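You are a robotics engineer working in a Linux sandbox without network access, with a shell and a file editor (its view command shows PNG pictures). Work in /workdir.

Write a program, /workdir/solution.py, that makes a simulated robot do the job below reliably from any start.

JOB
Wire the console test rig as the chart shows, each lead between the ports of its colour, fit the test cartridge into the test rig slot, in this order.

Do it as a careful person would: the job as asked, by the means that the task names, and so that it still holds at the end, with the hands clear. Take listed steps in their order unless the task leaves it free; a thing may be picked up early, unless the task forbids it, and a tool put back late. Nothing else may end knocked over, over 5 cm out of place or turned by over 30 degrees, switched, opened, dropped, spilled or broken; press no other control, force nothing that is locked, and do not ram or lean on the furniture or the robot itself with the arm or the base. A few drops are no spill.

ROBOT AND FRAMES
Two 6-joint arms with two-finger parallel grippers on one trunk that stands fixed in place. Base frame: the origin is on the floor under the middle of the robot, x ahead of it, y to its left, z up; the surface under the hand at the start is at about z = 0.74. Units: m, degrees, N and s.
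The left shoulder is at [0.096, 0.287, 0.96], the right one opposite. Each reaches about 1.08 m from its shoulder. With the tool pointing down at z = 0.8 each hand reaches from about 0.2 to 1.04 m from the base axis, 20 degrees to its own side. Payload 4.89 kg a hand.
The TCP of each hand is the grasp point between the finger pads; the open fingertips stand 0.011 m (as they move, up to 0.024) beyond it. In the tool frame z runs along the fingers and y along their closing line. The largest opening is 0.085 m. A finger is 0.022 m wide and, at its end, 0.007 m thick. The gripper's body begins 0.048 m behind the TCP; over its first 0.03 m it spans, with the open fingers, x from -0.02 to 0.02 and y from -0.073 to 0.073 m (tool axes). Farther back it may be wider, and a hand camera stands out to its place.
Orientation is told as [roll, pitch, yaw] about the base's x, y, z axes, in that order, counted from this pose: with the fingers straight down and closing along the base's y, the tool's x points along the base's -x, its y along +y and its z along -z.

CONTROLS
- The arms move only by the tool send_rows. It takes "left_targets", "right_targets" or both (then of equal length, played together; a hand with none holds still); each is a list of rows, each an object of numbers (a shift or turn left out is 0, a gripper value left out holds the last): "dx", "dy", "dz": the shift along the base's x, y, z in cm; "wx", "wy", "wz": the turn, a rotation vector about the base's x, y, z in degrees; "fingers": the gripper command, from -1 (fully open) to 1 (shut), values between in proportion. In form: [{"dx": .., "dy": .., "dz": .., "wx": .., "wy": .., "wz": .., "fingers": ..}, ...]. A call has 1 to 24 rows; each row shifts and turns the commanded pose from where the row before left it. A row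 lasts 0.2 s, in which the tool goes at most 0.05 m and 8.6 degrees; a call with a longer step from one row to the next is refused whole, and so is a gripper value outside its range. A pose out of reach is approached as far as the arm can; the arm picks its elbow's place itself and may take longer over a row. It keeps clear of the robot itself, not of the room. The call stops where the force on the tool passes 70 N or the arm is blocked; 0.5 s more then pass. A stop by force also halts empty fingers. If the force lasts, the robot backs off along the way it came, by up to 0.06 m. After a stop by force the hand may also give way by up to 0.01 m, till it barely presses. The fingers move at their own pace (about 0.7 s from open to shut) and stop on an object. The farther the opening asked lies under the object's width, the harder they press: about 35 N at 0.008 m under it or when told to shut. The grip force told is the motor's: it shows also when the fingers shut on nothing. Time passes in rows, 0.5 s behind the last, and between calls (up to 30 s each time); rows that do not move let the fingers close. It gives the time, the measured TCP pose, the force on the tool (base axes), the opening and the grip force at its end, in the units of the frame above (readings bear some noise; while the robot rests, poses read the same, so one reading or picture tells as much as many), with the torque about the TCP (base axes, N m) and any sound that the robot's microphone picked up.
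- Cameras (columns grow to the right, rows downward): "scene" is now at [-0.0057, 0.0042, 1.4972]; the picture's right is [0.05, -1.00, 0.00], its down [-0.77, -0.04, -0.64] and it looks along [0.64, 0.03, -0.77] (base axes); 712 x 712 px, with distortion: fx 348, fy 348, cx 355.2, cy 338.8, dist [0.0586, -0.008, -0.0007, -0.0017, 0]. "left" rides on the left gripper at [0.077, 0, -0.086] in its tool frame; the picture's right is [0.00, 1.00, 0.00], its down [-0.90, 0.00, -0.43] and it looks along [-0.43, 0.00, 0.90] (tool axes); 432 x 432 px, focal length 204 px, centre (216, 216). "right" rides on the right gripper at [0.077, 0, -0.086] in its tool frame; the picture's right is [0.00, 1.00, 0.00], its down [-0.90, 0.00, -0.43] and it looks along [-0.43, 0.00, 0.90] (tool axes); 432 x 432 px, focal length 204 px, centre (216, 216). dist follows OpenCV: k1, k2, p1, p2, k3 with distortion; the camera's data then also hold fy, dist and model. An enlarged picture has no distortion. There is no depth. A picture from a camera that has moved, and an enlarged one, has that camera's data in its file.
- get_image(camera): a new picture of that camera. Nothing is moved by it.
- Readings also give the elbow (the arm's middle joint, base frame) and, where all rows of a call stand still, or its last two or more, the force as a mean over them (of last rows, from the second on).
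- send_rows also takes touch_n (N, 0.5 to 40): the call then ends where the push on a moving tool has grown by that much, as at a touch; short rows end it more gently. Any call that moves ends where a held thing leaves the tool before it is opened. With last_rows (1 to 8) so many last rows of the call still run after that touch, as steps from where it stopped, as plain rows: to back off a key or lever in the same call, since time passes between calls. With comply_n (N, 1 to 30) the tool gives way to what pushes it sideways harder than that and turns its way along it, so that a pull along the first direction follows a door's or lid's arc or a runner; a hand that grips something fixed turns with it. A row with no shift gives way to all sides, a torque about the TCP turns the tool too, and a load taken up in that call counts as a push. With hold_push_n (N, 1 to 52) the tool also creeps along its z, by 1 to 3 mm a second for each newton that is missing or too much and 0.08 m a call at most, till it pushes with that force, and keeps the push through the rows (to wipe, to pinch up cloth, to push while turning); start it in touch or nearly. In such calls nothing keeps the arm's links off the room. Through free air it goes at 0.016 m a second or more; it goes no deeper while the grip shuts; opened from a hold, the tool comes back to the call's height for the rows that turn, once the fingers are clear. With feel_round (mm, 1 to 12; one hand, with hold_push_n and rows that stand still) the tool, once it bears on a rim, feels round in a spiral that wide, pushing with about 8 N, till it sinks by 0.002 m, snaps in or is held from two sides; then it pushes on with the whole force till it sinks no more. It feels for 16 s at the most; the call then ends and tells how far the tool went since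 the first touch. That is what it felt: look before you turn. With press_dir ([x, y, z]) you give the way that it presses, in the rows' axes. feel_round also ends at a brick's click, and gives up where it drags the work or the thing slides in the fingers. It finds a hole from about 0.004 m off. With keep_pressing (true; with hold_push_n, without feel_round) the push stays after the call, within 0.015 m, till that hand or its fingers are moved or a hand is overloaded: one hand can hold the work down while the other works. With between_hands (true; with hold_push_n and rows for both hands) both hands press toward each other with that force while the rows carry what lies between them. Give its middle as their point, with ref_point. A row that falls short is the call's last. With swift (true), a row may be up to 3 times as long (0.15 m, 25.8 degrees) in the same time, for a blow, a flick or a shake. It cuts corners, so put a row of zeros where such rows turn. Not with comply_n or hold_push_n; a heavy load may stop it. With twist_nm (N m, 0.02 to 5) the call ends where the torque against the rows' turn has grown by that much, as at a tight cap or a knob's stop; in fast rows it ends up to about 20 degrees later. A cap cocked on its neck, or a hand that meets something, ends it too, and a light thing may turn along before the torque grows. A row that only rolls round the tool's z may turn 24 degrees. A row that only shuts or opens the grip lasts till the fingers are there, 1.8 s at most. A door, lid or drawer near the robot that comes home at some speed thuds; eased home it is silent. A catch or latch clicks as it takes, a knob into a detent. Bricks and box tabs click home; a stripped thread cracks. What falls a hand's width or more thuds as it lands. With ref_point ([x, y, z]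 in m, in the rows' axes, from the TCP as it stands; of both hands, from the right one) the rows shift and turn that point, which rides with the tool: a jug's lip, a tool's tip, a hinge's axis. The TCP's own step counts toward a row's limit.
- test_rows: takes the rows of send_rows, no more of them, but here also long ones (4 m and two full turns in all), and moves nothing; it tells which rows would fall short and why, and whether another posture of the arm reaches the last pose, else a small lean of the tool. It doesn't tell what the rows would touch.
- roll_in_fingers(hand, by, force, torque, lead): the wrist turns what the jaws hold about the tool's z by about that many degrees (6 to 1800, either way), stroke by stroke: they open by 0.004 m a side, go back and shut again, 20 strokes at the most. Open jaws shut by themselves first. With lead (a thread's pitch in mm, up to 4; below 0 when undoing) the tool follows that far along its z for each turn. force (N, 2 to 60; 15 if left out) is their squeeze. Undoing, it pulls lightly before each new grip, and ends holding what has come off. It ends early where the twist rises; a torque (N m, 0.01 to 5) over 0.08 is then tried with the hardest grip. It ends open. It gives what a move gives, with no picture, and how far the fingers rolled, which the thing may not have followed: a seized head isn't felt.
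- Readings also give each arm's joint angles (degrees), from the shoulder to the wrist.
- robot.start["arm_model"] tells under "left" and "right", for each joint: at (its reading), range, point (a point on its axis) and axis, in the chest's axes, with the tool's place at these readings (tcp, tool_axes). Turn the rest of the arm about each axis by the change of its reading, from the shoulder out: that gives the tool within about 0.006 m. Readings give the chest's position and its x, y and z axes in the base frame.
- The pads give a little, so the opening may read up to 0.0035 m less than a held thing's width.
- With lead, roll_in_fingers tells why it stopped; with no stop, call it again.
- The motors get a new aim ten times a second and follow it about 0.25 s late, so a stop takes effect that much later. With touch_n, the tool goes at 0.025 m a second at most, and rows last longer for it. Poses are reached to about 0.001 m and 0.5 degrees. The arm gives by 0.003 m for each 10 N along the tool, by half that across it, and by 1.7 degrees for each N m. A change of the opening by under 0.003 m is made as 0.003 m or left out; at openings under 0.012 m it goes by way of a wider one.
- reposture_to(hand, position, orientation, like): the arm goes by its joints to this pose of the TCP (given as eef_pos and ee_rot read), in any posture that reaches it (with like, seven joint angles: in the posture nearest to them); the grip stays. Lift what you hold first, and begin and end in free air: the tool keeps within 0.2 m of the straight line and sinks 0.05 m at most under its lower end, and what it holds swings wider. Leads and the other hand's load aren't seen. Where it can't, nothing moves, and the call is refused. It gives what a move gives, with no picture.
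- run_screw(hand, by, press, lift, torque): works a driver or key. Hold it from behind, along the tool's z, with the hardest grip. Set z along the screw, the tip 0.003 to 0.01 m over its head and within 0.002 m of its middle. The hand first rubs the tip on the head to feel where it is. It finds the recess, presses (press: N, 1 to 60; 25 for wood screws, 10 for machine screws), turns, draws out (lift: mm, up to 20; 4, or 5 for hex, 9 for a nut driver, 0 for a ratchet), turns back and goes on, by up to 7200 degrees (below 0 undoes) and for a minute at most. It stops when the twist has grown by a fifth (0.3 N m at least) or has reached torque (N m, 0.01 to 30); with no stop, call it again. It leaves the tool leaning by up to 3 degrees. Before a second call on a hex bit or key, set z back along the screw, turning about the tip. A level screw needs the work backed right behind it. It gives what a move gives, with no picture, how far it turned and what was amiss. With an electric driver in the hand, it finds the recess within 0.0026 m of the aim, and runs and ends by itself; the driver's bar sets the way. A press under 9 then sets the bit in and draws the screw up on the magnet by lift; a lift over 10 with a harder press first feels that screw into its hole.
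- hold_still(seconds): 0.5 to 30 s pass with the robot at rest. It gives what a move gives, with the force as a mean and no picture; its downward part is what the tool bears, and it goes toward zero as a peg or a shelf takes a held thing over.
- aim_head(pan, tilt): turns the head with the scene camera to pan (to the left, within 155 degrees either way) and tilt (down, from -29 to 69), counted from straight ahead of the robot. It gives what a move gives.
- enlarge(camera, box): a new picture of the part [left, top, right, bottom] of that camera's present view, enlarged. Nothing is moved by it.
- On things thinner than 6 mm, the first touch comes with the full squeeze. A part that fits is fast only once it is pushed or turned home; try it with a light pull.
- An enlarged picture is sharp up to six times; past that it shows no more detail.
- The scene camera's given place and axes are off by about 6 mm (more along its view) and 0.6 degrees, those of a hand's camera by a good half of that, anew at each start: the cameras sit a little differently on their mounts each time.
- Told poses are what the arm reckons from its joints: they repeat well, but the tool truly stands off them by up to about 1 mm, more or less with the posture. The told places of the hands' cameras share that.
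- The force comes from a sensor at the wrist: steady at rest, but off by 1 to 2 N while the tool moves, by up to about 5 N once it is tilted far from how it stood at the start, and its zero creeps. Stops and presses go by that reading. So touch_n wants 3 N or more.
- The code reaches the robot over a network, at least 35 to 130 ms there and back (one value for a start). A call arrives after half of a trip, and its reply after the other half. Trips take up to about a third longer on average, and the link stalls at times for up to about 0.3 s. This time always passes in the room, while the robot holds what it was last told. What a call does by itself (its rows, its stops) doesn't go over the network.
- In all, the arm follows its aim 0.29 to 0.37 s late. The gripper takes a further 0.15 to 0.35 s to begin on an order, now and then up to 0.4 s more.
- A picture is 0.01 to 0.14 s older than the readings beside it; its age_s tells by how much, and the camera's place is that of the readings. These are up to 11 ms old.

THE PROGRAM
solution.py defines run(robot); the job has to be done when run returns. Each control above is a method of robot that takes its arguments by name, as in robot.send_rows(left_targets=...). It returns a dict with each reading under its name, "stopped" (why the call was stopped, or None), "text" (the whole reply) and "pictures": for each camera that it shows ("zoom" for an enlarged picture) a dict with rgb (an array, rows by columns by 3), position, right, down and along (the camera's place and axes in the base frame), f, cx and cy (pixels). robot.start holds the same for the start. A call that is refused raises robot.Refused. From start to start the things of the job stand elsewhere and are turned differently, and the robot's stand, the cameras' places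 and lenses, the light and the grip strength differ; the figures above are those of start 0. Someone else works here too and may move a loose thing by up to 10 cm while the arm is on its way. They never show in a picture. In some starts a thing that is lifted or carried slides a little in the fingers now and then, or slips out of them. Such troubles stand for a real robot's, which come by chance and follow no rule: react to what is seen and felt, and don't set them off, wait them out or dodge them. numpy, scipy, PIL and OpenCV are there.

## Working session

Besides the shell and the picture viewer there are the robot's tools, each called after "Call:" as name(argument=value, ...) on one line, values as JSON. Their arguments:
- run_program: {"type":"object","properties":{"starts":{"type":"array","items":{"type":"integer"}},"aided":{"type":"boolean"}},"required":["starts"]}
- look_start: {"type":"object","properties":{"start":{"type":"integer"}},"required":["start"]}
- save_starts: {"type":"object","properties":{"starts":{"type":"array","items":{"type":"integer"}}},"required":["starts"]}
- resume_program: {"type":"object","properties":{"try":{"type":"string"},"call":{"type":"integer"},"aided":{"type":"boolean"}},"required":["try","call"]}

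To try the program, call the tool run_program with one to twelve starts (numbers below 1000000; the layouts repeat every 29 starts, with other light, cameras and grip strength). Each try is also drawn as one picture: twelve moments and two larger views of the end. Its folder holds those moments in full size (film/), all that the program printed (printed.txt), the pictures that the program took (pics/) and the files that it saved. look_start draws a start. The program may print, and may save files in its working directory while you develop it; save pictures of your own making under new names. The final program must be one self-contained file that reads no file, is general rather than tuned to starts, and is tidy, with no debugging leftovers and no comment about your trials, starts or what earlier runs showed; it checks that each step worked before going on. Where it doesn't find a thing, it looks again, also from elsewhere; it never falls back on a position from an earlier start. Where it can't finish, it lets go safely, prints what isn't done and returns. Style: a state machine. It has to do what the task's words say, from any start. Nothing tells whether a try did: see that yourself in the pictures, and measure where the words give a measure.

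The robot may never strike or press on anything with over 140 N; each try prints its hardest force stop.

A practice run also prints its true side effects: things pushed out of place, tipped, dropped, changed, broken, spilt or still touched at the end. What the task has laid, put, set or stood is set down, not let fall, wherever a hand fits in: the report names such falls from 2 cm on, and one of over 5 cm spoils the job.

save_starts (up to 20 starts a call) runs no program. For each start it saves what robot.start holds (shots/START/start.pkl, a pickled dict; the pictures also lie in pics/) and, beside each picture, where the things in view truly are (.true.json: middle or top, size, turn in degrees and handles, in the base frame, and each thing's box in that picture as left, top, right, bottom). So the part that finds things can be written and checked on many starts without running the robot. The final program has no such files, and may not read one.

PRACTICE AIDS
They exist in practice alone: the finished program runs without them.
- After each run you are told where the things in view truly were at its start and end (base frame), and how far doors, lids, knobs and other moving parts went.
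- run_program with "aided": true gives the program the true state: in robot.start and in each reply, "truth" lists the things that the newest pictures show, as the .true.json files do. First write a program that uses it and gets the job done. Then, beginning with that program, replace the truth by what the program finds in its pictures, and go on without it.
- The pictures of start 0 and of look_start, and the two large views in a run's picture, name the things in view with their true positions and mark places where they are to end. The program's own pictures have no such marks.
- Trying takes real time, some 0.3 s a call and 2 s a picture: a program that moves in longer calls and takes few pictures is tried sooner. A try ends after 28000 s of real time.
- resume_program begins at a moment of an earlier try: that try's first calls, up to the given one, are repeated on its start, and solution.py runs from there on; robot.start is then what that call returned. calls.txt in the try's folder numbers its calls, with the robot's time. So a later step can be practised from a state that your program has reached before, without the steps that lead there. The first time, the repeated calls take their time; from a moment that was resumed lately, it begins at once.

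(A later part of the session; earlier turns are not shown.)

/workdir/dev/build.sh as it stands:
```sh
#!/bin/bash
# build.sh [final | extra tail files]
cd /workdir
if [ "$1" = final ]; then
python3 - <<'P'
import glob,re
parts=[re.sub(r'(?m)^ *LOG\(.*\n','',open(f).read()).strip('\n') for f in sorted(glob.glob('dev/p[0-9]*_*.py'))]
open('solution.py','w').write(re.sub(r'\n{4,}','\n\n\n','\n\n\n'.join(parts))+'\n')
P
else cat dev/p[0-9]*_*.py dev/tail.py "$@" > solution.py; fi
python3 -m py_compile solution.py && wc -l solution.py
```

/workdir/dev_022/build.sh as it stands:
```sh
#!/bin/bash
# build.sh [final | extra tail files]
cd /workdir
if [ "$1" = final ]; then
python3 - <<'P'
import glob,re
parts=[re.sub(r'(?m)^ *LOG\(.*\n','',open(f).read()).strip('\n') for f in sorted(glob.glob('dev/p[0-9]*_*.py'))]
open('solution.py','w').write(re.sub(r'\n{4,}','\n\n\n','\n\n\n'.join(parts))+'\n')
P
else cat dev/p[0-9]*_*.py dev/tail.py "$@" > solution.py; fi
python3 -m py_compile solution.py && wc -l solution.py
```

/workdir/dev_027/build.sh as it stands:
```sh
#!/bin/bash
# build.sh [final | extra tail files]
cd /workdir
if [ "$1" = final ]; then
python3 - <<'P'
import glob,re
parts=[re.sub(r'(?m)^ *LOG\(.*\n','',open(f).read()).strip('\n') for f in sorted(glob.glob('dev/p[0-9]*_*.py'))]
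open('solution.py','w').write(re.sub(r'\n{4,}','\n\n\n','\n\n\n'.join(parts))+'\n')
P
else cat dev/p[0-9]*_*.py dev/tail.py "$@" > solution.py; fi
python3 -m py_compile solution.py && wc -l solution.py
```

```bash
cd /workdir && sed -n 1000,1400p solution.py
```

```text
def grasps(cartridge, hand):
    """The grasps that the hand can make clear of the rig and the bench, the best first."""
    for yaw, pitch, level, closing, upward, sign, slot_yaw in ways_to_turn(cartridge):
        along = tool_axes(yaw, pitch)[:, 2]
        width = CARTRIDGE_SIZE[closing]
        entry = cartridge.middle - along / abs(2 * along @ cartridge.axes / CARTRIDGE_SIZE).max()
        foot = cartridge.middle - sign * cartridge.axes[:, upward] * CARTRIDGE_SIZE[upward] / 2
        for depth in np.arange(0.021, 0.003 if closing else 0.011, -0.002):
            pose = hand.within_wrist_range(pose_with(fingertip(width) * Z, entry + depth * along, yaw, pitch))
            grasp = Grasp(pose, width, (foot - pose.position) @ pose.axes * (1, 0, 1), level, slot_yaw)
            if not (hand.reaches(pose) and hand.reaches(pose.backed_off(0.05))):
                break
            if min(pose.backed_off(back).clearance(WIRED_RIG, grasp.opening) for back in (0.0, 0.02, 0.04)) > 0.003:
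                yield grasp
                break


# ------------------------------------------------------------------ the job

LANE_X = -0.080            # leads are carried and laid along this strip in front of the rig
HANG_Z = 1.100             # a lead that is held this high hangs clear of the bench
OVERHANG = 0.080           # it hangs down this far behind the front of a plug that is held level
HOVER_Z = 0.815            # a plug that is held this high passes over the seated ones
LANDING = 0.235            # a laid lead's free plug ends about this far from the seated one
PLUG_GRIP = (0.009, 0.0145)        # the opening reads between these on a plug
MOST_PIVOT = 9.0           # a plug that seems to have turned farther in the fingers is misread
MAX_TURNS = 14             # how often the work on one lead, or on the cartridge, may be taken up
FREE_SPOT = point(0.040, 0.520, BENCH_Z)       # beside the rig, and clear once the leads are wired


@dataclass
class Lead:
    """What is known of one lead."""
    colour: str
    seated: list = field(default_factory=list)     # the ports (their y) in which its plugs sit
    layings: list = field(default_factory=list)    # the ways (first port and trail) in which it was laid
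    reached: list = field(default_factory=list)    # the places at which a hand has gone for its plugs
    place: np.ndarray = None                       # roughly where a loose plug of it lies
    turns: int = 0                                 # how often the work on it was taken up
    hindrance: float = 0.0                         # how much other leads were seen to be in its way
    cord_grips: int = 0                            # how often it was to be taken by its cord

    @property
    def least_pitch(self):
        """The gripper has to lean back farther from the taller units: the monitor and the supply."""
        return {"blue": 15.0, "black": 8.0}.get(self.colour, 5.0)

    @property
    def free_ports(self):
        return [y for y in PORTS[self.colour] if y not in self.seated]

    def tries_at(self, plug):
        """How often a hand has gone for a plug where it now lies."""
        return sum(np.linalg.norm(plug.front - place) < 0.01 for place in self.reached)


class Job:
    """The state machine. Each state is a method that does one step and returns the next state."""

    def __init__(self, robot):
        self.robot = robot
        self.hands = Hand(robot, "left"), Hand(robot, "right")
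        self.leads = [Lead(colour) for colour in ("blue", "red", "white", "yellow", "black")]
        self.scene_frame = Frame()
        self.hand = None           # the hand at work; the other one is parked
        self.lead = None           # the lead at work
        self.plug = None           # its plug that is to be taken
        self.footing = None        # where the fingers can stand to take it
        self.hold = None           # how it sits in the fingers
        self.port = None           # the y of the port that it goes to
        self.trail = 1             # the side of that port (1: left) on which the rest of the lead lies
        self.pushes = 0            # how often it has been pushed in vain
        self.hidden = set()        # the ports that could not be seen with a plug in hand
        self.redone = []           # the ports whose plugs looked loose, once for each try to put them in anew
        self.doubts = []           # the colours of the leads with a plug that looks loose even so
        self.cartridge_place = np.mean(STORED_CARTRIDGE, axis=0)
        self.cartridge = None      # its pose as last seen
        self.grasp = None          # how it sits in the fingers
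        self.cartridge_turns = 0
        self.surveys = 0
        self.bumps = 0
        self.trouble = None

    def run(self):
        state = self.survey
        while state:
            try:
                state = state()
            except Bump:
                state = None if state == self.give_up else self.back_off
            except self.robot.Refused as refusal:
                state = None if state == self.give_up else self.fail(f"a call was refused ({refusal})")

    def fail(self, trouble):
        self.trouble = trouble
        return self.give_up

    def use(self, hand):
        """Make a hand the one at work (or none), with the other one out of the way."""
        if self.hand and self.hand is not hand:
            self.hand.park()
        self.hand = hand

    def hand_for(self, *poses):
        """A hand that reaches the poses, if possible the one at work, else the nearer one."""
        able = [hand for hand in self.hands if all(map(hand.reaches, poses))]
        if self.hand in able:
            return self.hand
        return min(able or self.hands, key=lambda hand: hand.bearing(poses[0])[1])

    # ---- finding the rig

    def scene_view(self, place, size):
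        """An enlarged view of the head's camera round a place. Both hands should be parked."""
        whole = View(self.robot.get_image(camera="scene")["pictures"]["scene"], self.scene_frame)
        middle = np.clip(whole.project(place), size / 2, len(whole.rgb) - size / 2)
        box = [float(v) for v in np.r_[middle - size / 2, middle + size / 2]]
        return View(self.robot.enlarge(camera="scene", box=box)["pictures"]["zoom"], self.scene_frame)

    def survey(self):
        """Find the rig roughly with the head's camera."""
        self.surveys += 1
        if self.surveys > 4:
            return self.fail("the rig was not found")
        for hand in self.hands:
            hand.park()
        self.hand, self.scene_frame = None, Frame()
        for attempt, (pan, x, size) in enumerate(((0, 0.68, 320), (0, 0.68, 240), (15, 0.6, 400), (-15, 0.8, 400))):
            if attempt:
                self.robot.aim_head(pan=pan, tilt=48)
            frame = find_rig(self.scene_view(point(x, x * np.tan(np.radians(pan)), PORT_Z), size))
            if frame:
                self.scene_frame = frame
                return self.calibrate
        return self.survey

    def calibrate(self):
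        """With each hand, measure the rig's place and the camera's mount from views of the ports."""
        for hand in self.hands:
            self.use(hand)
            hand.set_frame(self.scene_frame)
            sightings = self.sight_ports() if self.sight_rig() else []
            if len(sightings) < 6:
                return self.survey
            frame, mount, misses = adjust(hand.frame, sightings)
            if np.median(misses) > 0.0008:
                return self.survey
            hand.set_frame(frame)
            hand.mount = mount
            hand.grip(WIDE_OPENING)
        self.spot_leads()
        return self.choose_lead

    def sight_rig(self):
        """Find the rig roughly with the hand's camera. False if it was not found."""
        hand, middle = self.hand, port_at(0.015)
        for distance, pitch in ((0.26, 25), (0.32, 20), (0.24, 35)):
            hand.travel(hand.viewpoint(middle, distance, 0.0, pitch), opening=MAX_OPENING)
            frame = find_rig(hand.look(middle, 300))
            if frame:
                hand.set_frame(hand.frame.then(frame))
                return True
        return False

    def sight_ports(self):
        """Sightings (picture, port y, pixel) of the ports from several sides."""
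        hand, sightings = self.hand, []
        for y, yaw, pitch in ((0.0, 0, 45), (0.1, -35, 30), (0.1, 35, 30), (-0.05, 0, 20)):
            middle = port_at(y * hand.side + 0.02)
            hand.move(hand.viewpoint(middle, 0.22, yaw * hand.side, pitch).shifted(-0.02 * X))
            view = hand.look(middle, 240)
            found = [(port, find_port(view, port)) for ports in PORTS.values() for port in ports]
            sightings += [(view.picture, port, pixel) for port, pixel in found if pixel is not None]
        return sightings

    def spot_leads(self):
        """Note roughly where the leads' loose plugs lie, with the head's camera."""
        self.use(None)
        places = [point(0.08, y, BENCH_Z) for y in (0.5, 0.0, -0.5)]
        plans = [Plan(self.scene_view(place, 220), place, half=360) for place in places]
        for lead in self.leads:
            plugs = [plug for plan in plans for plug in plan.plugs(lead.colour, 0.6)] if lead.free_ports else []
            if plugs:
                lead.place = max(plugs, key=lambda plug: plug.score).front

    def sight_slot(self):
        """Measure the rig's place anew by the slot, seen from above. False if that was not found."""
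        hand = self.hand
        for distance, leeway in ((0.22, 0.015), (0.30, 0.11), (0.25, 0.015)):
            hand.travel(hand.viewpoint(SLOT, distance))
            frame = find_slot(hand.look(SLOT, (0.12 + 2 * leeway) * hand.focal / distance), leeway)
            if frame:
                self.scene_frame = self.scene_frame.then(frame)
                for each in self.hands:
                    each.set_frame(each.frame.then(frame))
                if leeway < 0.02:
                    return True
        return False

    def back_off(self):
        """The hand has met something: set down what it holds, and see whether the rig has shifted."""
        self.bumps += 1
        if self.bumps > 4:
            return self.fail("the hand keeps running into something")
        self.empty_hand()
        is_begun = self.hand and any(lead.seated for lead in self.leads)
        return self.choose_lead if is_begun and self.sight_slot() else self.survey

    def empty_hand(self):
        if self.hold:
            self.put_down()
        if self.grasp:
            self.stand_cartridge()

    # ---- taking a plug

    def choose_lead(self):
        """Take up the first lead that is not yet wired."""
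        self.lead = next((lead for lead in self.leads if lead.free_ports), None)
        if not self.lead:
            return self.check_wiring
        self.lead.turns += 1
        if self.lead.turns > MAX_TURNS:
            return self.fail(f"the {self.lead.colour} lead could not be plugged in")
        return self.find_plug

    def search_places(self):
        """Places at which to look for the lead's loose plugs, the likeliest first."""
        if self.lead.place is not None:
            yield self.lead.place
        self.spot_leads()
        if self.lead.place is not None:
            yield self.lead.place
        if not self.lead.seated:
            for side in (1, -1):
                for x, y in ((0.22, 0.50), (0.02, 0.56), (-0.18, 0.54), (LANE_X, 0.30), (LANE_X, 0.08)):
                    yield point(x, y * side, LYING_Z)

    def look_down(self, place):
        """A plan of the bench round a place, from a hand's camera."""
        middle = open_place(place)
        self.use(self.hand_for(Pose(middle + 0.15 * Z), *self.port_poses()))
        self.hand.travel(self.hand.overview(middle, 0.23 if self.lead.seated else 0.28), opening=WIDE_OPENING)
        return Plan(self.hand.look(middle + 0.02 * X, 230), middle)

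    def search_plans(self):
        """Plans of each likely place in turn, and of where the lead's cord runs from there."""
        for place in self.search_places():
            plan = self.look_down(place - (0.02 if self.lead.seated else 0.085) * X)
            yield plan
            farther = plan.way_on(self.lead.colour)
            if farther is not None:
                yield self.look_down(farther)

    def find_plug(self):
        """Look down on the lead till a loose plug is found, and choose the one to take."""
        lead = self.lead
        for plan in self.search_plans():
            plugs = [plug for plug in plan.plugs(lead.colour) if plug.score > SURE]
            if plugs:
                break
        else:
            return self.lay_anew()
        lead.place = plugs[0].front
        plugs = [plug for plug in plugs if self.hold_for(plug)]
        self.plug = max(plugs, key=lambda plug: self.ease(plug, plan), default=None)
        self.footing = self.plug and plan.footing(self.plug, lead.colour)
        if not lead.seated and self.give_way(plan):
            return self.choose_lead
        was_moved = len(lead.layings) > 2 if lead.seated else lead.cord_grips > 0
        is_last_resort = was_moved or lead.turns > MAX_TURNS / 2
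        is_promising = self.plug and lead.tries_at(self.plug) < 2 and (self.footing or is_last_resort)
        return self.sight_plug if is_promising else self.lay_anew()

    def lay_anew(self):
        """No plug can be taken where it lies: move the lead by its seated plug, or else by its cord."""
        if not self.lead.seated:
            return self.take_cord
        self.port = self.lead.seated[0]
        return self.unplug

    def port_poses(self):
        """Poses that the hand needs to put the lead's second plug in; none for the first."""
        if not self.lead.seated:
            return []
        y = self.lead.free_ports[0]
        return [Hold.usual(15.0).pose(port_at(y)), Pose(point(LANE_X, y, HOVER_Z), 80.0, 10.0)]

    def give_way(self, plan):
        """Put the lead behind a less hindered loose lead that is in its way. False if there is none."""
        lead, on_top = self.lead, plan.lead_across(self.lead.colour)
        hindrance = bool(on_top) + (10 * self.footing[0] if self.footing else 2)
        lead.hindrance = max(lead.hindrance, hindrance)
        near = np.linalg.norm(plan.places - lead.place, axis=-1) < 0.04
        for other in self.leads:
            in_the_way = other.colour == on_top or (not self.footing and plan.pieces(other.colour)[near].sum() > 100)
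            if in_the_way and not other.seated and other.hindrance < hindrance:
                self.leads.remove(other)
                self.leads.insert(self.leads.index(lead), other)
                return True
        return False

    def hold_for(self, plug, least_pitch=None):
        """The most upright hold with which the hand can take a plug, or None."""
        if least_pitch is None:
            least_pitch = self.lead.least_pitch + max(plug.pitch, 0.0)
        for pitch in np.arange(least_pitch, 41.0, 5.0):
            pose = self.grasp_pose(plug, Hold.usual(pitch))
            if all(self.hand.reaches(pose.shifted(z * Z)) for z in (0.0, 0.05)) and self.has_room(pose):
                return Hold.usual(pitch)
        return None

    def has_room(self, pose):
        """Whether the gripper stands clear of the rig and of the seated plugs."""
        return pose.clearance((*RIG, *(SEATED_PLUGS[y] for lead in self.leads for y in lead.seated))) > 0.003

    def grasp_pose(self, plug, hold):
        return self.hand.within_wrist_range(hold.pose(point(*plug.front[:2], LYING_Z), plug.yaw))

    def ease(self, plug, plan):
        """Untried plugs with room beside them are the easiest to take, then those nearer a free port."""
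        back, opening = plan.footing(plug, self.lead.colour) or (0.06, 0.0)
        return ((opening - back) / 2 - 0.03 * self.lead.tries_at(plug)
                - 0.0003 * self.hold_for(plug).level - 0.01 * abs(plug.front[1] - self.lead.free_ports[0]))

    def sight_plug(self):
        """Stand the hand over the plug and measure it from close by."""
        hand, colour = self.hand, self.lead.colour
        self.lead.reached.append(self.plug.front)
        hand.travel(self.grasp_pose(self.plug, self.hold_for(self.plug)).shifted(0.05 * Z))
        view = hand.look(self.plug.at(-0.012), 110)
        plug = next(filter(self.hold_for, fits_on_bench(self.plug, colour, view)), None)
        self.plug = plug
        return self.take_plug if plug else self.choose_lead

    def take_plug(self):
        """Stand the fingers on the bench beside the plug and grip it.

        Where something lies too near, they come down farther back and slide forward.
        """
        hand, plug = self.hand, self.plug
        pose = self.grasp_pose(plug, self.hold_for(plug))
        back, opening = self.footing or (0.0, NARROW_OPENING)
        if not self.has_room(pose.shifted(-back * turn(plug.yaw)[:, 0])):
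            back, opening = 0.0, NARROW_OPENING
        landing = pose.shifted(-back * turn(plug.yaw)[:, 0])
        if not hand.touch_down(landing, opening):
            return self.let_go
        if back:
            gliding_z = max(hand.actual.position[2], pose.position[2]) + 0.0005
            hand.move(landing.at_least(gliding_z))
            hand.grip(NARROW_OPENING + 0.001)
            hand.move(pose.at_least(gliding_z), speed=0.015, touch_n=10)
        hand.grip(0.0)
        self.hold = Hold.of(plug, hand.actual)
        self.hold.front[1] = 0.0
        self.pushes = 0
        if not self.holds_plug():
            return self.let_go
        return self.raise_plug if self.lead.seated else self.lay_lead

    def raise_plug(self):
        """Lift the second plug of a lead over the seated ones."""
        self.port = self.lead.free_ports[0]
        self.trail = np.sign(self.lead.seated[0] - self.port)
        self.hand.shift((HOVER_Z + 0.015 - self.hold.plug(self.hand.pose).front[2]) * Z, speed=0.12)
        return self.check_hold

    def holds_plug(self):
        return PLUG_GRIP[0] < self.hand.width < PLUG_GRIP[1]

    def put_down(self):
        """Set down on the bench whatever the fingers hold, and let go."""
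        hand = self.hand
        if 0.002 < hand.width < PLUG_GRIP[1]:
            pose = hand.pose
            if pose.position[2] > BOARD_Z + FINGERTIP:
                y = self.lead.seated[0] - 0.2 * self.trail if self.lead.seated else pose.position[1]
                pose = self.hold.pose(point(LANE_X, y, LYING_Z), -60 * self.trail)
                hand.move(pose.at_least(hand.pose.position[2]), pose.shifted(0.02 * Z), speed=0.12)
                hand.move(pose.shifted(0.005 * Z), pose.shifted(-0.003 * Z), speed=0.012, touch_n=4)
            self.lead.place = pose.position
        return self.let_go()

    def let_go(self):
        """Open the fingers and draw them clear."""
        self.hand.grip(WIDE_OPENING)
        self.hand.shift(0.05 * Z - 0.01 * X, speed=0.08)
        self.hold = None
        return self.choose_lead

    # ---- laying a lead

    def choose_port(self):
        """Choose the first plug's port, and the side on which the free plug lands clear of wired leads."""
        wired = [PORTS[lead.colour] for lead in self.leads if not lead.free_ports]

        def cost(choice):
            port, trail = choice
```

```bash
cd /workdir && sed -n 1400,1750p solution.py
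```

```text
            port, trail = choice
            landing = port + trail * LANDING
            room = min([max(landing - left, right - landing) for left, right in wired] + [0.045])
            has_to_cross = (sum(PORTS[self.lead.colour]) - 2 * port) * trail < 0
            reached = (self.hand.reaches(self.hold.pose(port_at(port)))
                       and self.hand.reaches(Pose(point(LANE_X, port + 0.05 * trail, HOVER_Z), -80.0 * trail, 10.0))
                       and self.hand.reaches(self.hanging(LANE_X, landing)))
            return (-max(room, 0.0) + 0.01 * has_to_cross - 0.005 * trail + (not reached)
                    + 0.006 * self.lead.layings.count(choice))

        self.port, self.trail = min(product(self.lead.free_ports, (1, -1)), key=cost)
        self.lead.layings.append((self.port, self.trail))

    def hanging(self, x, y, z=HANG_Z):
        """A pose in which the held plug is at y and z, and the rest of its lead hangs down at x."""
        for nose_up in np.arange(0.0, 60.0 - self.hold.level, 5.0):
            pose = self.hold.pose(point(x + OVERHANG * np.cos(np.radians(nose_up)) ** 2, y, z), 0.0, nose_up)
            if self.hand.reaches(pose):
                break
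        return pose

    def lift_lead(self):
        """Lift the held lead clear of the bench, and of the board if it lies beside that. Gives its y."""
        hand = self.hand
        x, y, _ = self.hold.plug(hand.pose).at(-0.1)
        if x > BOARD[0][0] - 0.1 and abs(y) > BOARD[1][1] - 0.1:
            y = np.sign(y) * max(abs(y), BOARD[1][1] + 0.06)
        hand.move(hand.pose.shifted(0.05 * Z), self.hanging(x, y), speed=0.16, smoothing=5)
        return y

    def lay_lead(self):
        """Lift the lead clear, carry it round the board and draw its free end along the lane."""
        hand = self.hand
        self.choose_port()
        y = self.lift_lead()
        lane = LANE_X - (0.025, 0.045, 0.01)[(len(self.lead.layings) - 1) % 3]
        laying = [self.hanging(lane, self.port + self.trail * beside, z)
                  for beside, z in ((0.31, HANG_Z), (0.30, 1.02), (0.21, 0.98), (0.12, 0.91))]
        if self.holds_plug():
            hand.move(self.hanging(lane, y), laying[0], smoothing=5)
        if not self.holds_plug():
            return self.recover
        self.lead.place = point(LANE_X - 0.02, self.port + LANDING * self.trail, LYING_Z)
        hand.move(*laying[1:], speed=0.1, smoothing=3)
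        return self.check_hold

    def take_cord(self):
        """Look for a free stretch of the loose lead's cord, and grip that."""
        lead = self.lead
        lead.cord_grips += 1
        if lead.cord_grips > 3:
            return self.fail(f"no {lead.colour} plug could be found and taken")
        for plan in self.search_plans():
            holds = [(stretch, self.hold_for(stretch, 0.0)) for stretch in plan.stretches(lead.colour)]
            holds = [(stretch, hold) for stretch, hold in holds if hold]
            if holds:
                break
        else:
            return self.choose_lead
        stretch, self.hold = min(holds, key=lambda pair: pair[1].level)
        hand, pose = self.hand, self.grasp_pose(stretch, self.hold)
        hand.travel(pose.shifted(0.05 * Z))
        if not hand.touch_down(pose, WIDE_OPENING):
            return self.let_go
        hand.grip(0.0)
        return self.spread_lead if hand.width > 0.001 else self.let_go

    def spread_lead(self):
        """Lift the lead by its cord and lay it out beside the rig, held aslant so that its plugs land apart."""
        hand = self.hand
        beside, yaw = (BOARD[1][1] + 0.065) * hand.side, 70.0 * hand.side
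        y = self.lift_lead()
        carrying = [Pose(point(x, beside, HANG_Z), yaw) for x in (LANE_X, 0.04)]
        laying = [Pose(point(x, beside, z), yaw)
                  for x, z in ((0.04, 0.95), (-0.04, 0.85), (-0.11, BENCH_Z + FINGERTIP + 0.012))]
        hand.move(self.hanging(LANE_X, y), *carrying, smoothing=5)
        hand.move(*laying, speed=0.1, smoothing=3)
        self.put_down()
        self.lead.place = point(0.04, beside, LYING_Z)
        return self.choose_lead

    def recover(self):
        """The plug has left the fingers: look for it where it fell."""
        if not self.lead.seated:
            self.lead.place = point(*self.hand.pose.position[:2], LYING_Z) - 0.04 * X
        self.hand.move(self.hand.pose.at_least(TRAVEL_Z), opening=WIDE_OPENING)
        self.hold = None
        return self.choose_lead

    # ---- putting a plug in

    def check_hold(self):
        """Point the plug along the lane, where the bench is behind it, and see how it sits."""
        hand, colour = self.hand, self.lead.colour
        place = point(LANE_X, self.port + 0.03 * self.trail, HOVER_Z)
        pitch = np.clip(self.hold.level - 15.0, 10.0, 25.0)
        hand.move(pose_with(self.hold.front, place, -80.0 * self.trail, pitch), speed=0.12)
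        if not self.holds_plug():
            return self.recover
        guess = self.hold.plug(hand.actual)
        view = hand.look(guess.at(-0.015), 80)
        fits = fit_ends(guess, colour, view), fit_plug(guess, colour, view, (0.003, 0.001, 1.0))[0]
        likely = [fit for fit in fits if abs(fit.pitch - guess.pitch) < MOST_PIVOT]
        plug = next((fit for fit in likely if support(fit, colour, view) >= 0), None)
        if plug:
            self.hold = Hold.of(plug, hand.actual)
        elif self.lead.turns < MAX_TURNS / 2:
            return self.put_down
        stands_out = self.hold.pose(port_at(self.port)).clearance() > 0.001
        return self.sight_port if stands_out else self.put_down

    def sight_port(self):
        """See the port from close by, for the rig may have shifted. If cords hide it, go by the slot."""
        hand, port = self.hand, port_at(self.port)
        for side, higher in ((1, 0.0), (-1, 0.0), (1, 0.07)):
            beside = point(-0.045, self.port + 0.06 * side * self.trail, HOVER_Z + higher)
            hand.move(pose_with(self.hold.front, beside, 0.0, 20.0), speed=0.12)
            view = hand.look(port, 90)
            pixel = find_port(view, self.port)
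            if pixel is not None:
                hand.set_frame(hand.frame.then(Frame(view.at_height(pixel, PORT_Z) - port)))
                return self.push_plug
        if self.port in self.hidden:
            return self.push_plug
        self.hidden.add(self.port)
        self.put_down()
        return self.choose_lead if self.sight_slot() else self.survey

    def push_plug(self):
        """Push the plug home: straight at first, and after a miss by feel. Then try it with a light pull."""
        hand = self.hand
        port, pin = port_at(self.port), PIN_LENGTH[self.lead.colour]
        nose_up = (1.0, 4.0, 8.0)[self.pushes]
        tip = self.hold.front + pin * tool_axes(0.0, self.hold.level)[0]

        def tip_at(x):
            return pose_with(tip, port + x * X, 0.0, self.hold.level + nose_up)

        before = tip_at(-0.012)
        hand.move(before.shifted((HOVER_Z - PORT_Z) * Z), before, speed=0.08)
        hand.settle()
        hand.move(tip_at(-0.003), speed=0.03)
        if not self.holds_plug():
            return self.recover
        hand.sounds = ""
        if self.pushes:
            hand.feel_in(X, 24)
        else:
            hand.move(tip_at(pin + 0.012), speed=0.008, touch_n=22)
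        if hand.is_fast(-X):
            self.lead.seated.append(self.port)
            return self.let_go
        hand.shift(-(pin + 0.012) * X, speed=0.03)
        hand.shift((HOVER_Z - PORT_Z) * Z, speed=0.08)
        self.pushes += 1
        return self.check_hold if self.pushes < 3 else self.put_down

    def unplug(self):
        """Draw the plug out of its port, to put it in anew."""
        lead = self.lead
        self.hold, self.pushes = Hold.usual(lead.least_pitch), 0
        pose = self.hold.pose(port_at(self.port))
        self.use(self.hand_for(pose))
        hand = self.hand
        hand.travel(pose.shifted(0.03 * Z), opening=WIDE_OPENING)
        hand.move(pose, touch_n=5)
        hand.grip(0.0)
        is_hindered = hand.actual.position[2] > pose.position[2] + 0.005 or hand.width > PLUG_GRIP[1]
        if is_hindered:
            return self.let_go
        lead.seated.remove(self.port)
        if not self.holds_plug():
            return self.recover
        hand.shift(-(PIN_LENGTH[lead.colour] + 0.02) * X, speed=0.02)
        return self.raise_plug if lead.seated else self.lay_lead

    def check_wiring(self):
        """Look down on the plugs, and put in anew any that stands out farther than its neighbours."""
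        self.doubts = []
        for middle in sorted((0.25, 0.10, -0.07, -0.23), key=lambda y: -y * self.hand.side):
            place = port_at(middle) - 0.03 * X
            self.use(self.hand_for(Pose(port_at(middle) + 0.18 * Z)))
            self.hand.travel(self.hand.viewpoint(place, 0.26))
            view = self.hand.look(place, 140)
            plugs = [(lead, y, gap_at_port(y, lead.colour, view))
                     for lead in self.leads for y in lead.seated if abs(y - middle) < 0.07]
            least = np.clip(min(gap for _, _, gap in plugs), 0.0, 0.005)
            for lead, y in ((lead, y) for lead, y, gap in plugs if gap > least + 0.004):
                if self.redone.count(y) < 2:
                    self.lead, self.port, lead.place = lead, y, point(LANE_X, y, LYING_Z)
                    self.redone.append(y)
                    return self.unplug
                self.doubts.append(lead.colour)
        return self.find_cartridge

    # ---- the cartridge

    def cartridge_places(self):
        """Places at which to look for the cartridge, the likeliest first."""
        yield self.cartridge_place
        self.use(None)
        view = self.scene_view(point(0.0, 0.25, PORT_Z), 300)
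        pixels = cartridge_pixels(view)
        if pixels is not None:
            yield view.at_height(pixels.mean(axis=0), PORT_Z)
        for x, y in ((0.08, 0.50), (0.12, 0.28), (0.12, 0.05), (-0.10, 0.10), (-0.10, 0.40)):
            yield point(x, y, PORT_Z)

    def find_cartridge(self):
        """Measure the slot, then look down on likely places till the cartridge is seen."""
        self.cartridge_turns += 1
        if self.cartridge_turns > MAX_TURNS:
            return self.fail("the cartridge could not be fitted")
        hand = self.hands[0]
        self.use(hand)
        self.sight_slot()
        for place in self.cartridge_places():
            self.use(hand)
            hand.travel(hand.overview(place, 0.28), opening=MAX_OPENING)
            view = hand.look(place, 260)
            pixels = cartridge_pixels(view)
            if pixels is not None:
                self.cartridge_place = view.at_height(pixels.mean(axis=0), 0.81)
                return self.sight_cartridge
        return self.find_cartridge if self.cartridge_turns < 3 else self.fail("the cartridge was not found")

    def sight_cartridge(self):
        """Look at the cartridge from above and from its sides, till its pose and its label are seen."""
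        hand, place = self.hand, self.cartridge_place
        views, self.cartridge = [], None
        for yaw, pitch in ((0, 0), (90, 35), (0, 35), (-90, 35), (-150, 30), (150, 30)):
            pose = hand.viewpoint(place, 0.22, yaw, pitch)
            if not hand.reaches(pose) or pose.clearance(WIRED_RIG, MAX_OPENING) < 0.02:
                continue
            hand.travel(pose)
            view = hand.look(place, 170)
            if cartridge_pixels(view) is not None:
                views.append(view)
                self.cartridge = fit_cartridge(views) if len(views) > 1 else None
            if self.cartridge:
                place = self.cartridge.middle
                if self.cartridge.label_seen:
                    break
        self.cartridge_place = place
        return self.take_cartridge if self.cartridge else self.find_cartridge

    def standing_pose(self, grasp):
        """A pose in which the hand can stand the cartridge on the free spot, or None."""
        for yaw in (0, -45, 45, -90, 90, -135, 135):
            pose = grasp.standing(FREE_SPOT, yaw)
            poses = pose, pose.backed_off(0.05), pose.at_least(TRAVEL_Z)
            if all(map(self.hand.reaches, poses)) and pose.clearance(WIRED_RIG, grasp.opening) > 0.006:
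                return pose
        return None

    def take_cartridge(self):
        """Grip the cartridge by its top if it stands upright; else so that it can be turned."""
        hand = self.hand
        grasp = next(filter(self.standing_pose, grasps(self.cartridge, hand)), None)
        if not grasp:
            return self.fail("the fingers can't get at the cartridge")
        hand.travel(grasp.pose.backed_off(0.05), opening=grasp.opening)
        if not self.cartridge.shows_in(hand.look(self.cartridge.middle, 200)):
            return self.find_cartridge
        hand.settle()
        if not hand.move(grasp.pose, touch_n=4):
            hand.move(hand.pose.backed_off(0.002))
        hand.grip(0.0)
        self.grasp = grasp
        short = (grasp.pose.position - hand.actual.position) @ grasp.pose.axes[:, 2]
        if not self.holds_cartridge() or short > 0.008:
            return self.release_cartridge(self.find_cartridge)
        grasp.foot = (grasp.pose.carries(grasp.foot) - hand.actual.position) @ hand.actual.axes * (1, 0, 1)
        return self.stand_cartridge if grasp.slot_yaw is None else self.push_cartridge

    def holds_cartridge(self):
        return abs(self.hand.width - self.grasp.width) < 0.004

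    def release_cartridge(self, next_state):
        """Open the fingers and draw them clear, then go on with the given state."""
        hand = self.hand
        hand.grip(self.grasp.opening)
        hand.move(hand.pose.backed_off(0.05), speed=0.06)
        self.cartridge_place = hand.pose.carries(0.09 * Z)
        self.cartridge_place[2] = PORT_Z
        self.grasp = None
        return next_state

    def stand_cartridge(self):
        """Stand the cartridge on the bench beside the rig, to take it anew from there."""
        hand, pose = self.hand, self.standing_pose(self.grasp)
        hand.travel(pose.shifted(0.025 * Z), speed=0.1)
        if self.holds_cartridge():
            hand.move(pose.shifted(-0.008 * Z), speed=0.01, touch_n=4)
        return self.release_cartridge(self.find_cartridge)

    def push_cartridge(self):
        """Carry the cartridge to the slot and push it home: straight at first, and after a miss by feel."""
        hand, grasp = self.hand, self.grasp
        over = hand.within_wrist_range(grasp.standing(SLOT + 0.02 * Z, grasp.slot_yaw))
        lifted = hand.pose.shifted(0.02 * Z).at_least(over.position[2])
        hand.move(lifted, Pose(lifted.position, over.yaw), over, speed=0.1)
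        if not self.holds_cartridge():
            return self.release_cartridge(self.find_cartridge)
        hand.settle()
        hand.move(over)
        hand.sounds = ""
        hand.move(over.shifted(-(0.02 + SLOT_DEPTH + 0.009) * Z), speed=0.01, touch_n=24)
        if "snap" not in hand.sounds and self.holds_cartridge():
            hand.move(hand.actual.shifted(0.003 * Z), speed=0.02)
            hand.feel_in(-Z, 26)
        if hand.is_fast(Z):
            return self.release_cartridge(self.check_cartridge)
        hand.move(over, speed=0.03)
        return self.stand_cartridge if self.holds_cartridge() else self.release_cartridge(self.find_cartridge)

    def check_cartridge(self):
        """See from the front that the cartridge stands in the slot and shows its label."""
        fitted = Cartridge(SLOT + (CARTRIDGE_SIZE[2] / 2 - SLOT_DEPTH) * Z, np.eye(3))
        for pitch in (35, 50):
            self.hand.travel(self.hand.viewpoint(fitted.middle, 0.24, 0.0, pitch), opening=MAX_OPENING)
            contrast = fitted.label_contrast(self.hand.look(fitted.middle, 130))
            if contrast > 0.35:
                return self.finish
        return self.find_cartridge

    # ---- the end

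    def finish(self):
        self.use(None)
        print("Done: the rig is wired and the cartridge is fitted.")
        for colour in self.doubts:
            print(f"Not confirmed: a plug of the {colour} lead still looks loose.")

    def give_up(self):
        """Tell what is left, let go safely and clear the hands away."""
        left = [f"the {lead.colour} lead" for lead in self.leads if lead.free_ports] + ["the cartridge"]
        print(f"Stopped, as {self.trouble}. Not done: {', '.join(left)}.")
        self.empty_hand()
        self.use(None)


def run(robot):
    Job(robot).run()
```

```bash
cd /workdir && dev/build.sh && cat dev/tail.py | head -60
```

```text
1848 solution.py


# ======== dev logging
import pickle, traceback
RECORD = []
TRUTH = [None]
np.set_printoptions(precision=4, suppress=True, linewidth=200)
class Spy:
    def __init__(s, robot): s._r = robot; s.start = robot.start; s.Refused = robot.Refused; s.n = 0; s.t = 0; s.texts = []
    def __getattr__(s, name):
        f = getattr(s._r, name)
        def call(**kw):
            r = f(**kw); s.n += 1; s.t = r.get('time_s', s.t)
            if r.get('truth') and r.get('pictures'): TRUTH[0] = r['truth']
            if 'heard' in r['text']: note('heard', r['text'].partition('heard:')[2].strip().split('\n')[0][:40])
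            if r.get('stopped') and 'as was asked' not in r['stopped']: note('STOP', r['stopped'][:200])
            s.texts.append((s.n, name, r['text']))
            return r
        return call
SPY = [None]; JOB = [None]; LINES = []
def note(*a):
    LINES.append(f'{SPY[0].n:3d} {SPY[0].t:5.1f} ' + ' '.join(str(x) for x in a))
def mm(v): return str((np.asarray(v) * 1000).round(1))
def true_plugs(hand, colour):
    out = []
    for t in TRUTH[0] or []:
        if 'plug' in t['name']:
            p = Plug(hand.frame.to_rig(np.array(t['centre'])), wrap(t['yaw'] + 90 - hand.frame.yaw), t['tilt'] - 90)
            for q in (p, Plug(p.front, wrap(p.yaw + 180), p.pitch)):
                out.append(Plug(q.at((0.036 - PIN_LENGTH[colour]) / 2), q.yaw, q.pitch))
    return out
def versus(plug):
    j = JOB[0]; T = true_plugs(j.hand, j.lead.colour)
    if not T: return ''
    t = min(T, key=lambda t: np.linalg.norm(t.front - plug.front))
    return f'err{mm((plug.front - t.front) @ turn(plug.yaw))} dyaw {wrap(plug.yaw - t.yaw):.1f} dpitch {plug.pitch - t.pitch:.1f} (true {t.pitch})'
def P(p): return f'({p.front[0]:.3f},{p.front[1]:.3f},{p.front[2]:.4f} y{p.yaw:.0f} p{p.pitch:.1f} s{p.score:.2f})'
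def slim(v): return dict(position=v.picture['position'], frame=(JOB[0].hand.frame.origin, JOB[0].hand.frame.yaw), mount=JOB[0].hand.mount)
def PP(p): return (p.front.copy(), p.yaw, p.pitch)
def LOG(kind, *a):
    j = JOB[0]
    if kind == 'state':
        JOB[0] = j = a[1]; note('==', a[0], j.lead.colour if j.lead else '', j.hand.name if j.hand else '')
    elif kind == 'move':
        if (not a[1] and 'touch_n' not in a[6]) or (a[1] and np.linalg.norm(a[3]) > 0.003): note('MOVE', a[0], a[1], mm(a[3]), round(a[4], 1), a[5])
    elif kind == 'settle': note('settle', mm(a[0]), a[1].round(1))
    elif kind == 'calib': note('calib', a[0], a[1].origin, round(a[1].yaw, 2), mm(a[2]), len(a[3]), mm([np.median(a[3]), a[3].max()]))
    elif kind == 'spot': note('spot', a[0], a[1])
    elif kind == 'found':
        note('found', [P(p) + ' room ' + ('%.0f/%.0f' % tuple(np.array(a[1].footing(p, j.lead.colour)) * 1000) if a[1].footing(p, j.lead.colour) else '0/0') for p in a[0]], a[1].lead_across(j.lead.colour))
        RECORD.append(dict(kind=kind, colour=j.lead.colour, view=slim(a[1].view), plugs=[PP(p) for p in a[0]], truth=[PP(p) for p in true_plugs(j.hand, j.lead.colour)], middle=a[1].places[200, 200]))
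    elif kind == 'close':
        note('close', P(a[1]), round(a[2], 2), round(a[3], 2), versus(a[1]))
        RECORD.append(dict(kind=kind, colour=j.lead.colour, view=slim(a[4]), guess=PP(a[0]), truth=[PP(p) for p in true_plugs(j.hand, j.lead.colour)]))
    elif kind == 'gripped': note('gripped', versus(a[0]), 'footing', mm(a[1]), 'off', mm(a[2]), 'w', a[3], 'hold', mm(a[4].front), round(a[4].level, 1))
    elif kind == 'inhand':
        note('inhand moved', mm((a[1].front - a[0].front) @ turn(a[0].yaw)), f'p {a[1].pitch - a[0].pitch:.1f} ({a[1].pitch:.1f})', round(a[2], 2), round(a[3], 2), versus(a[1]), 'w', j.hand.width, 'port', j.port, j.trail)
        RECORD.append(dict(kind=kind, colour=j.lead.colour, view=slim(a[4]), guess=PP(a[0]), truth=[PP(p) for p in true_plugs(j.hand, j.lead.colour)]))
    elif kind == 'port': note('port', None if a[0] is None else mm(a[0]))
    elif kind == 'pushed': note('pushed', a[0], mm(a[1]), a[2])
```

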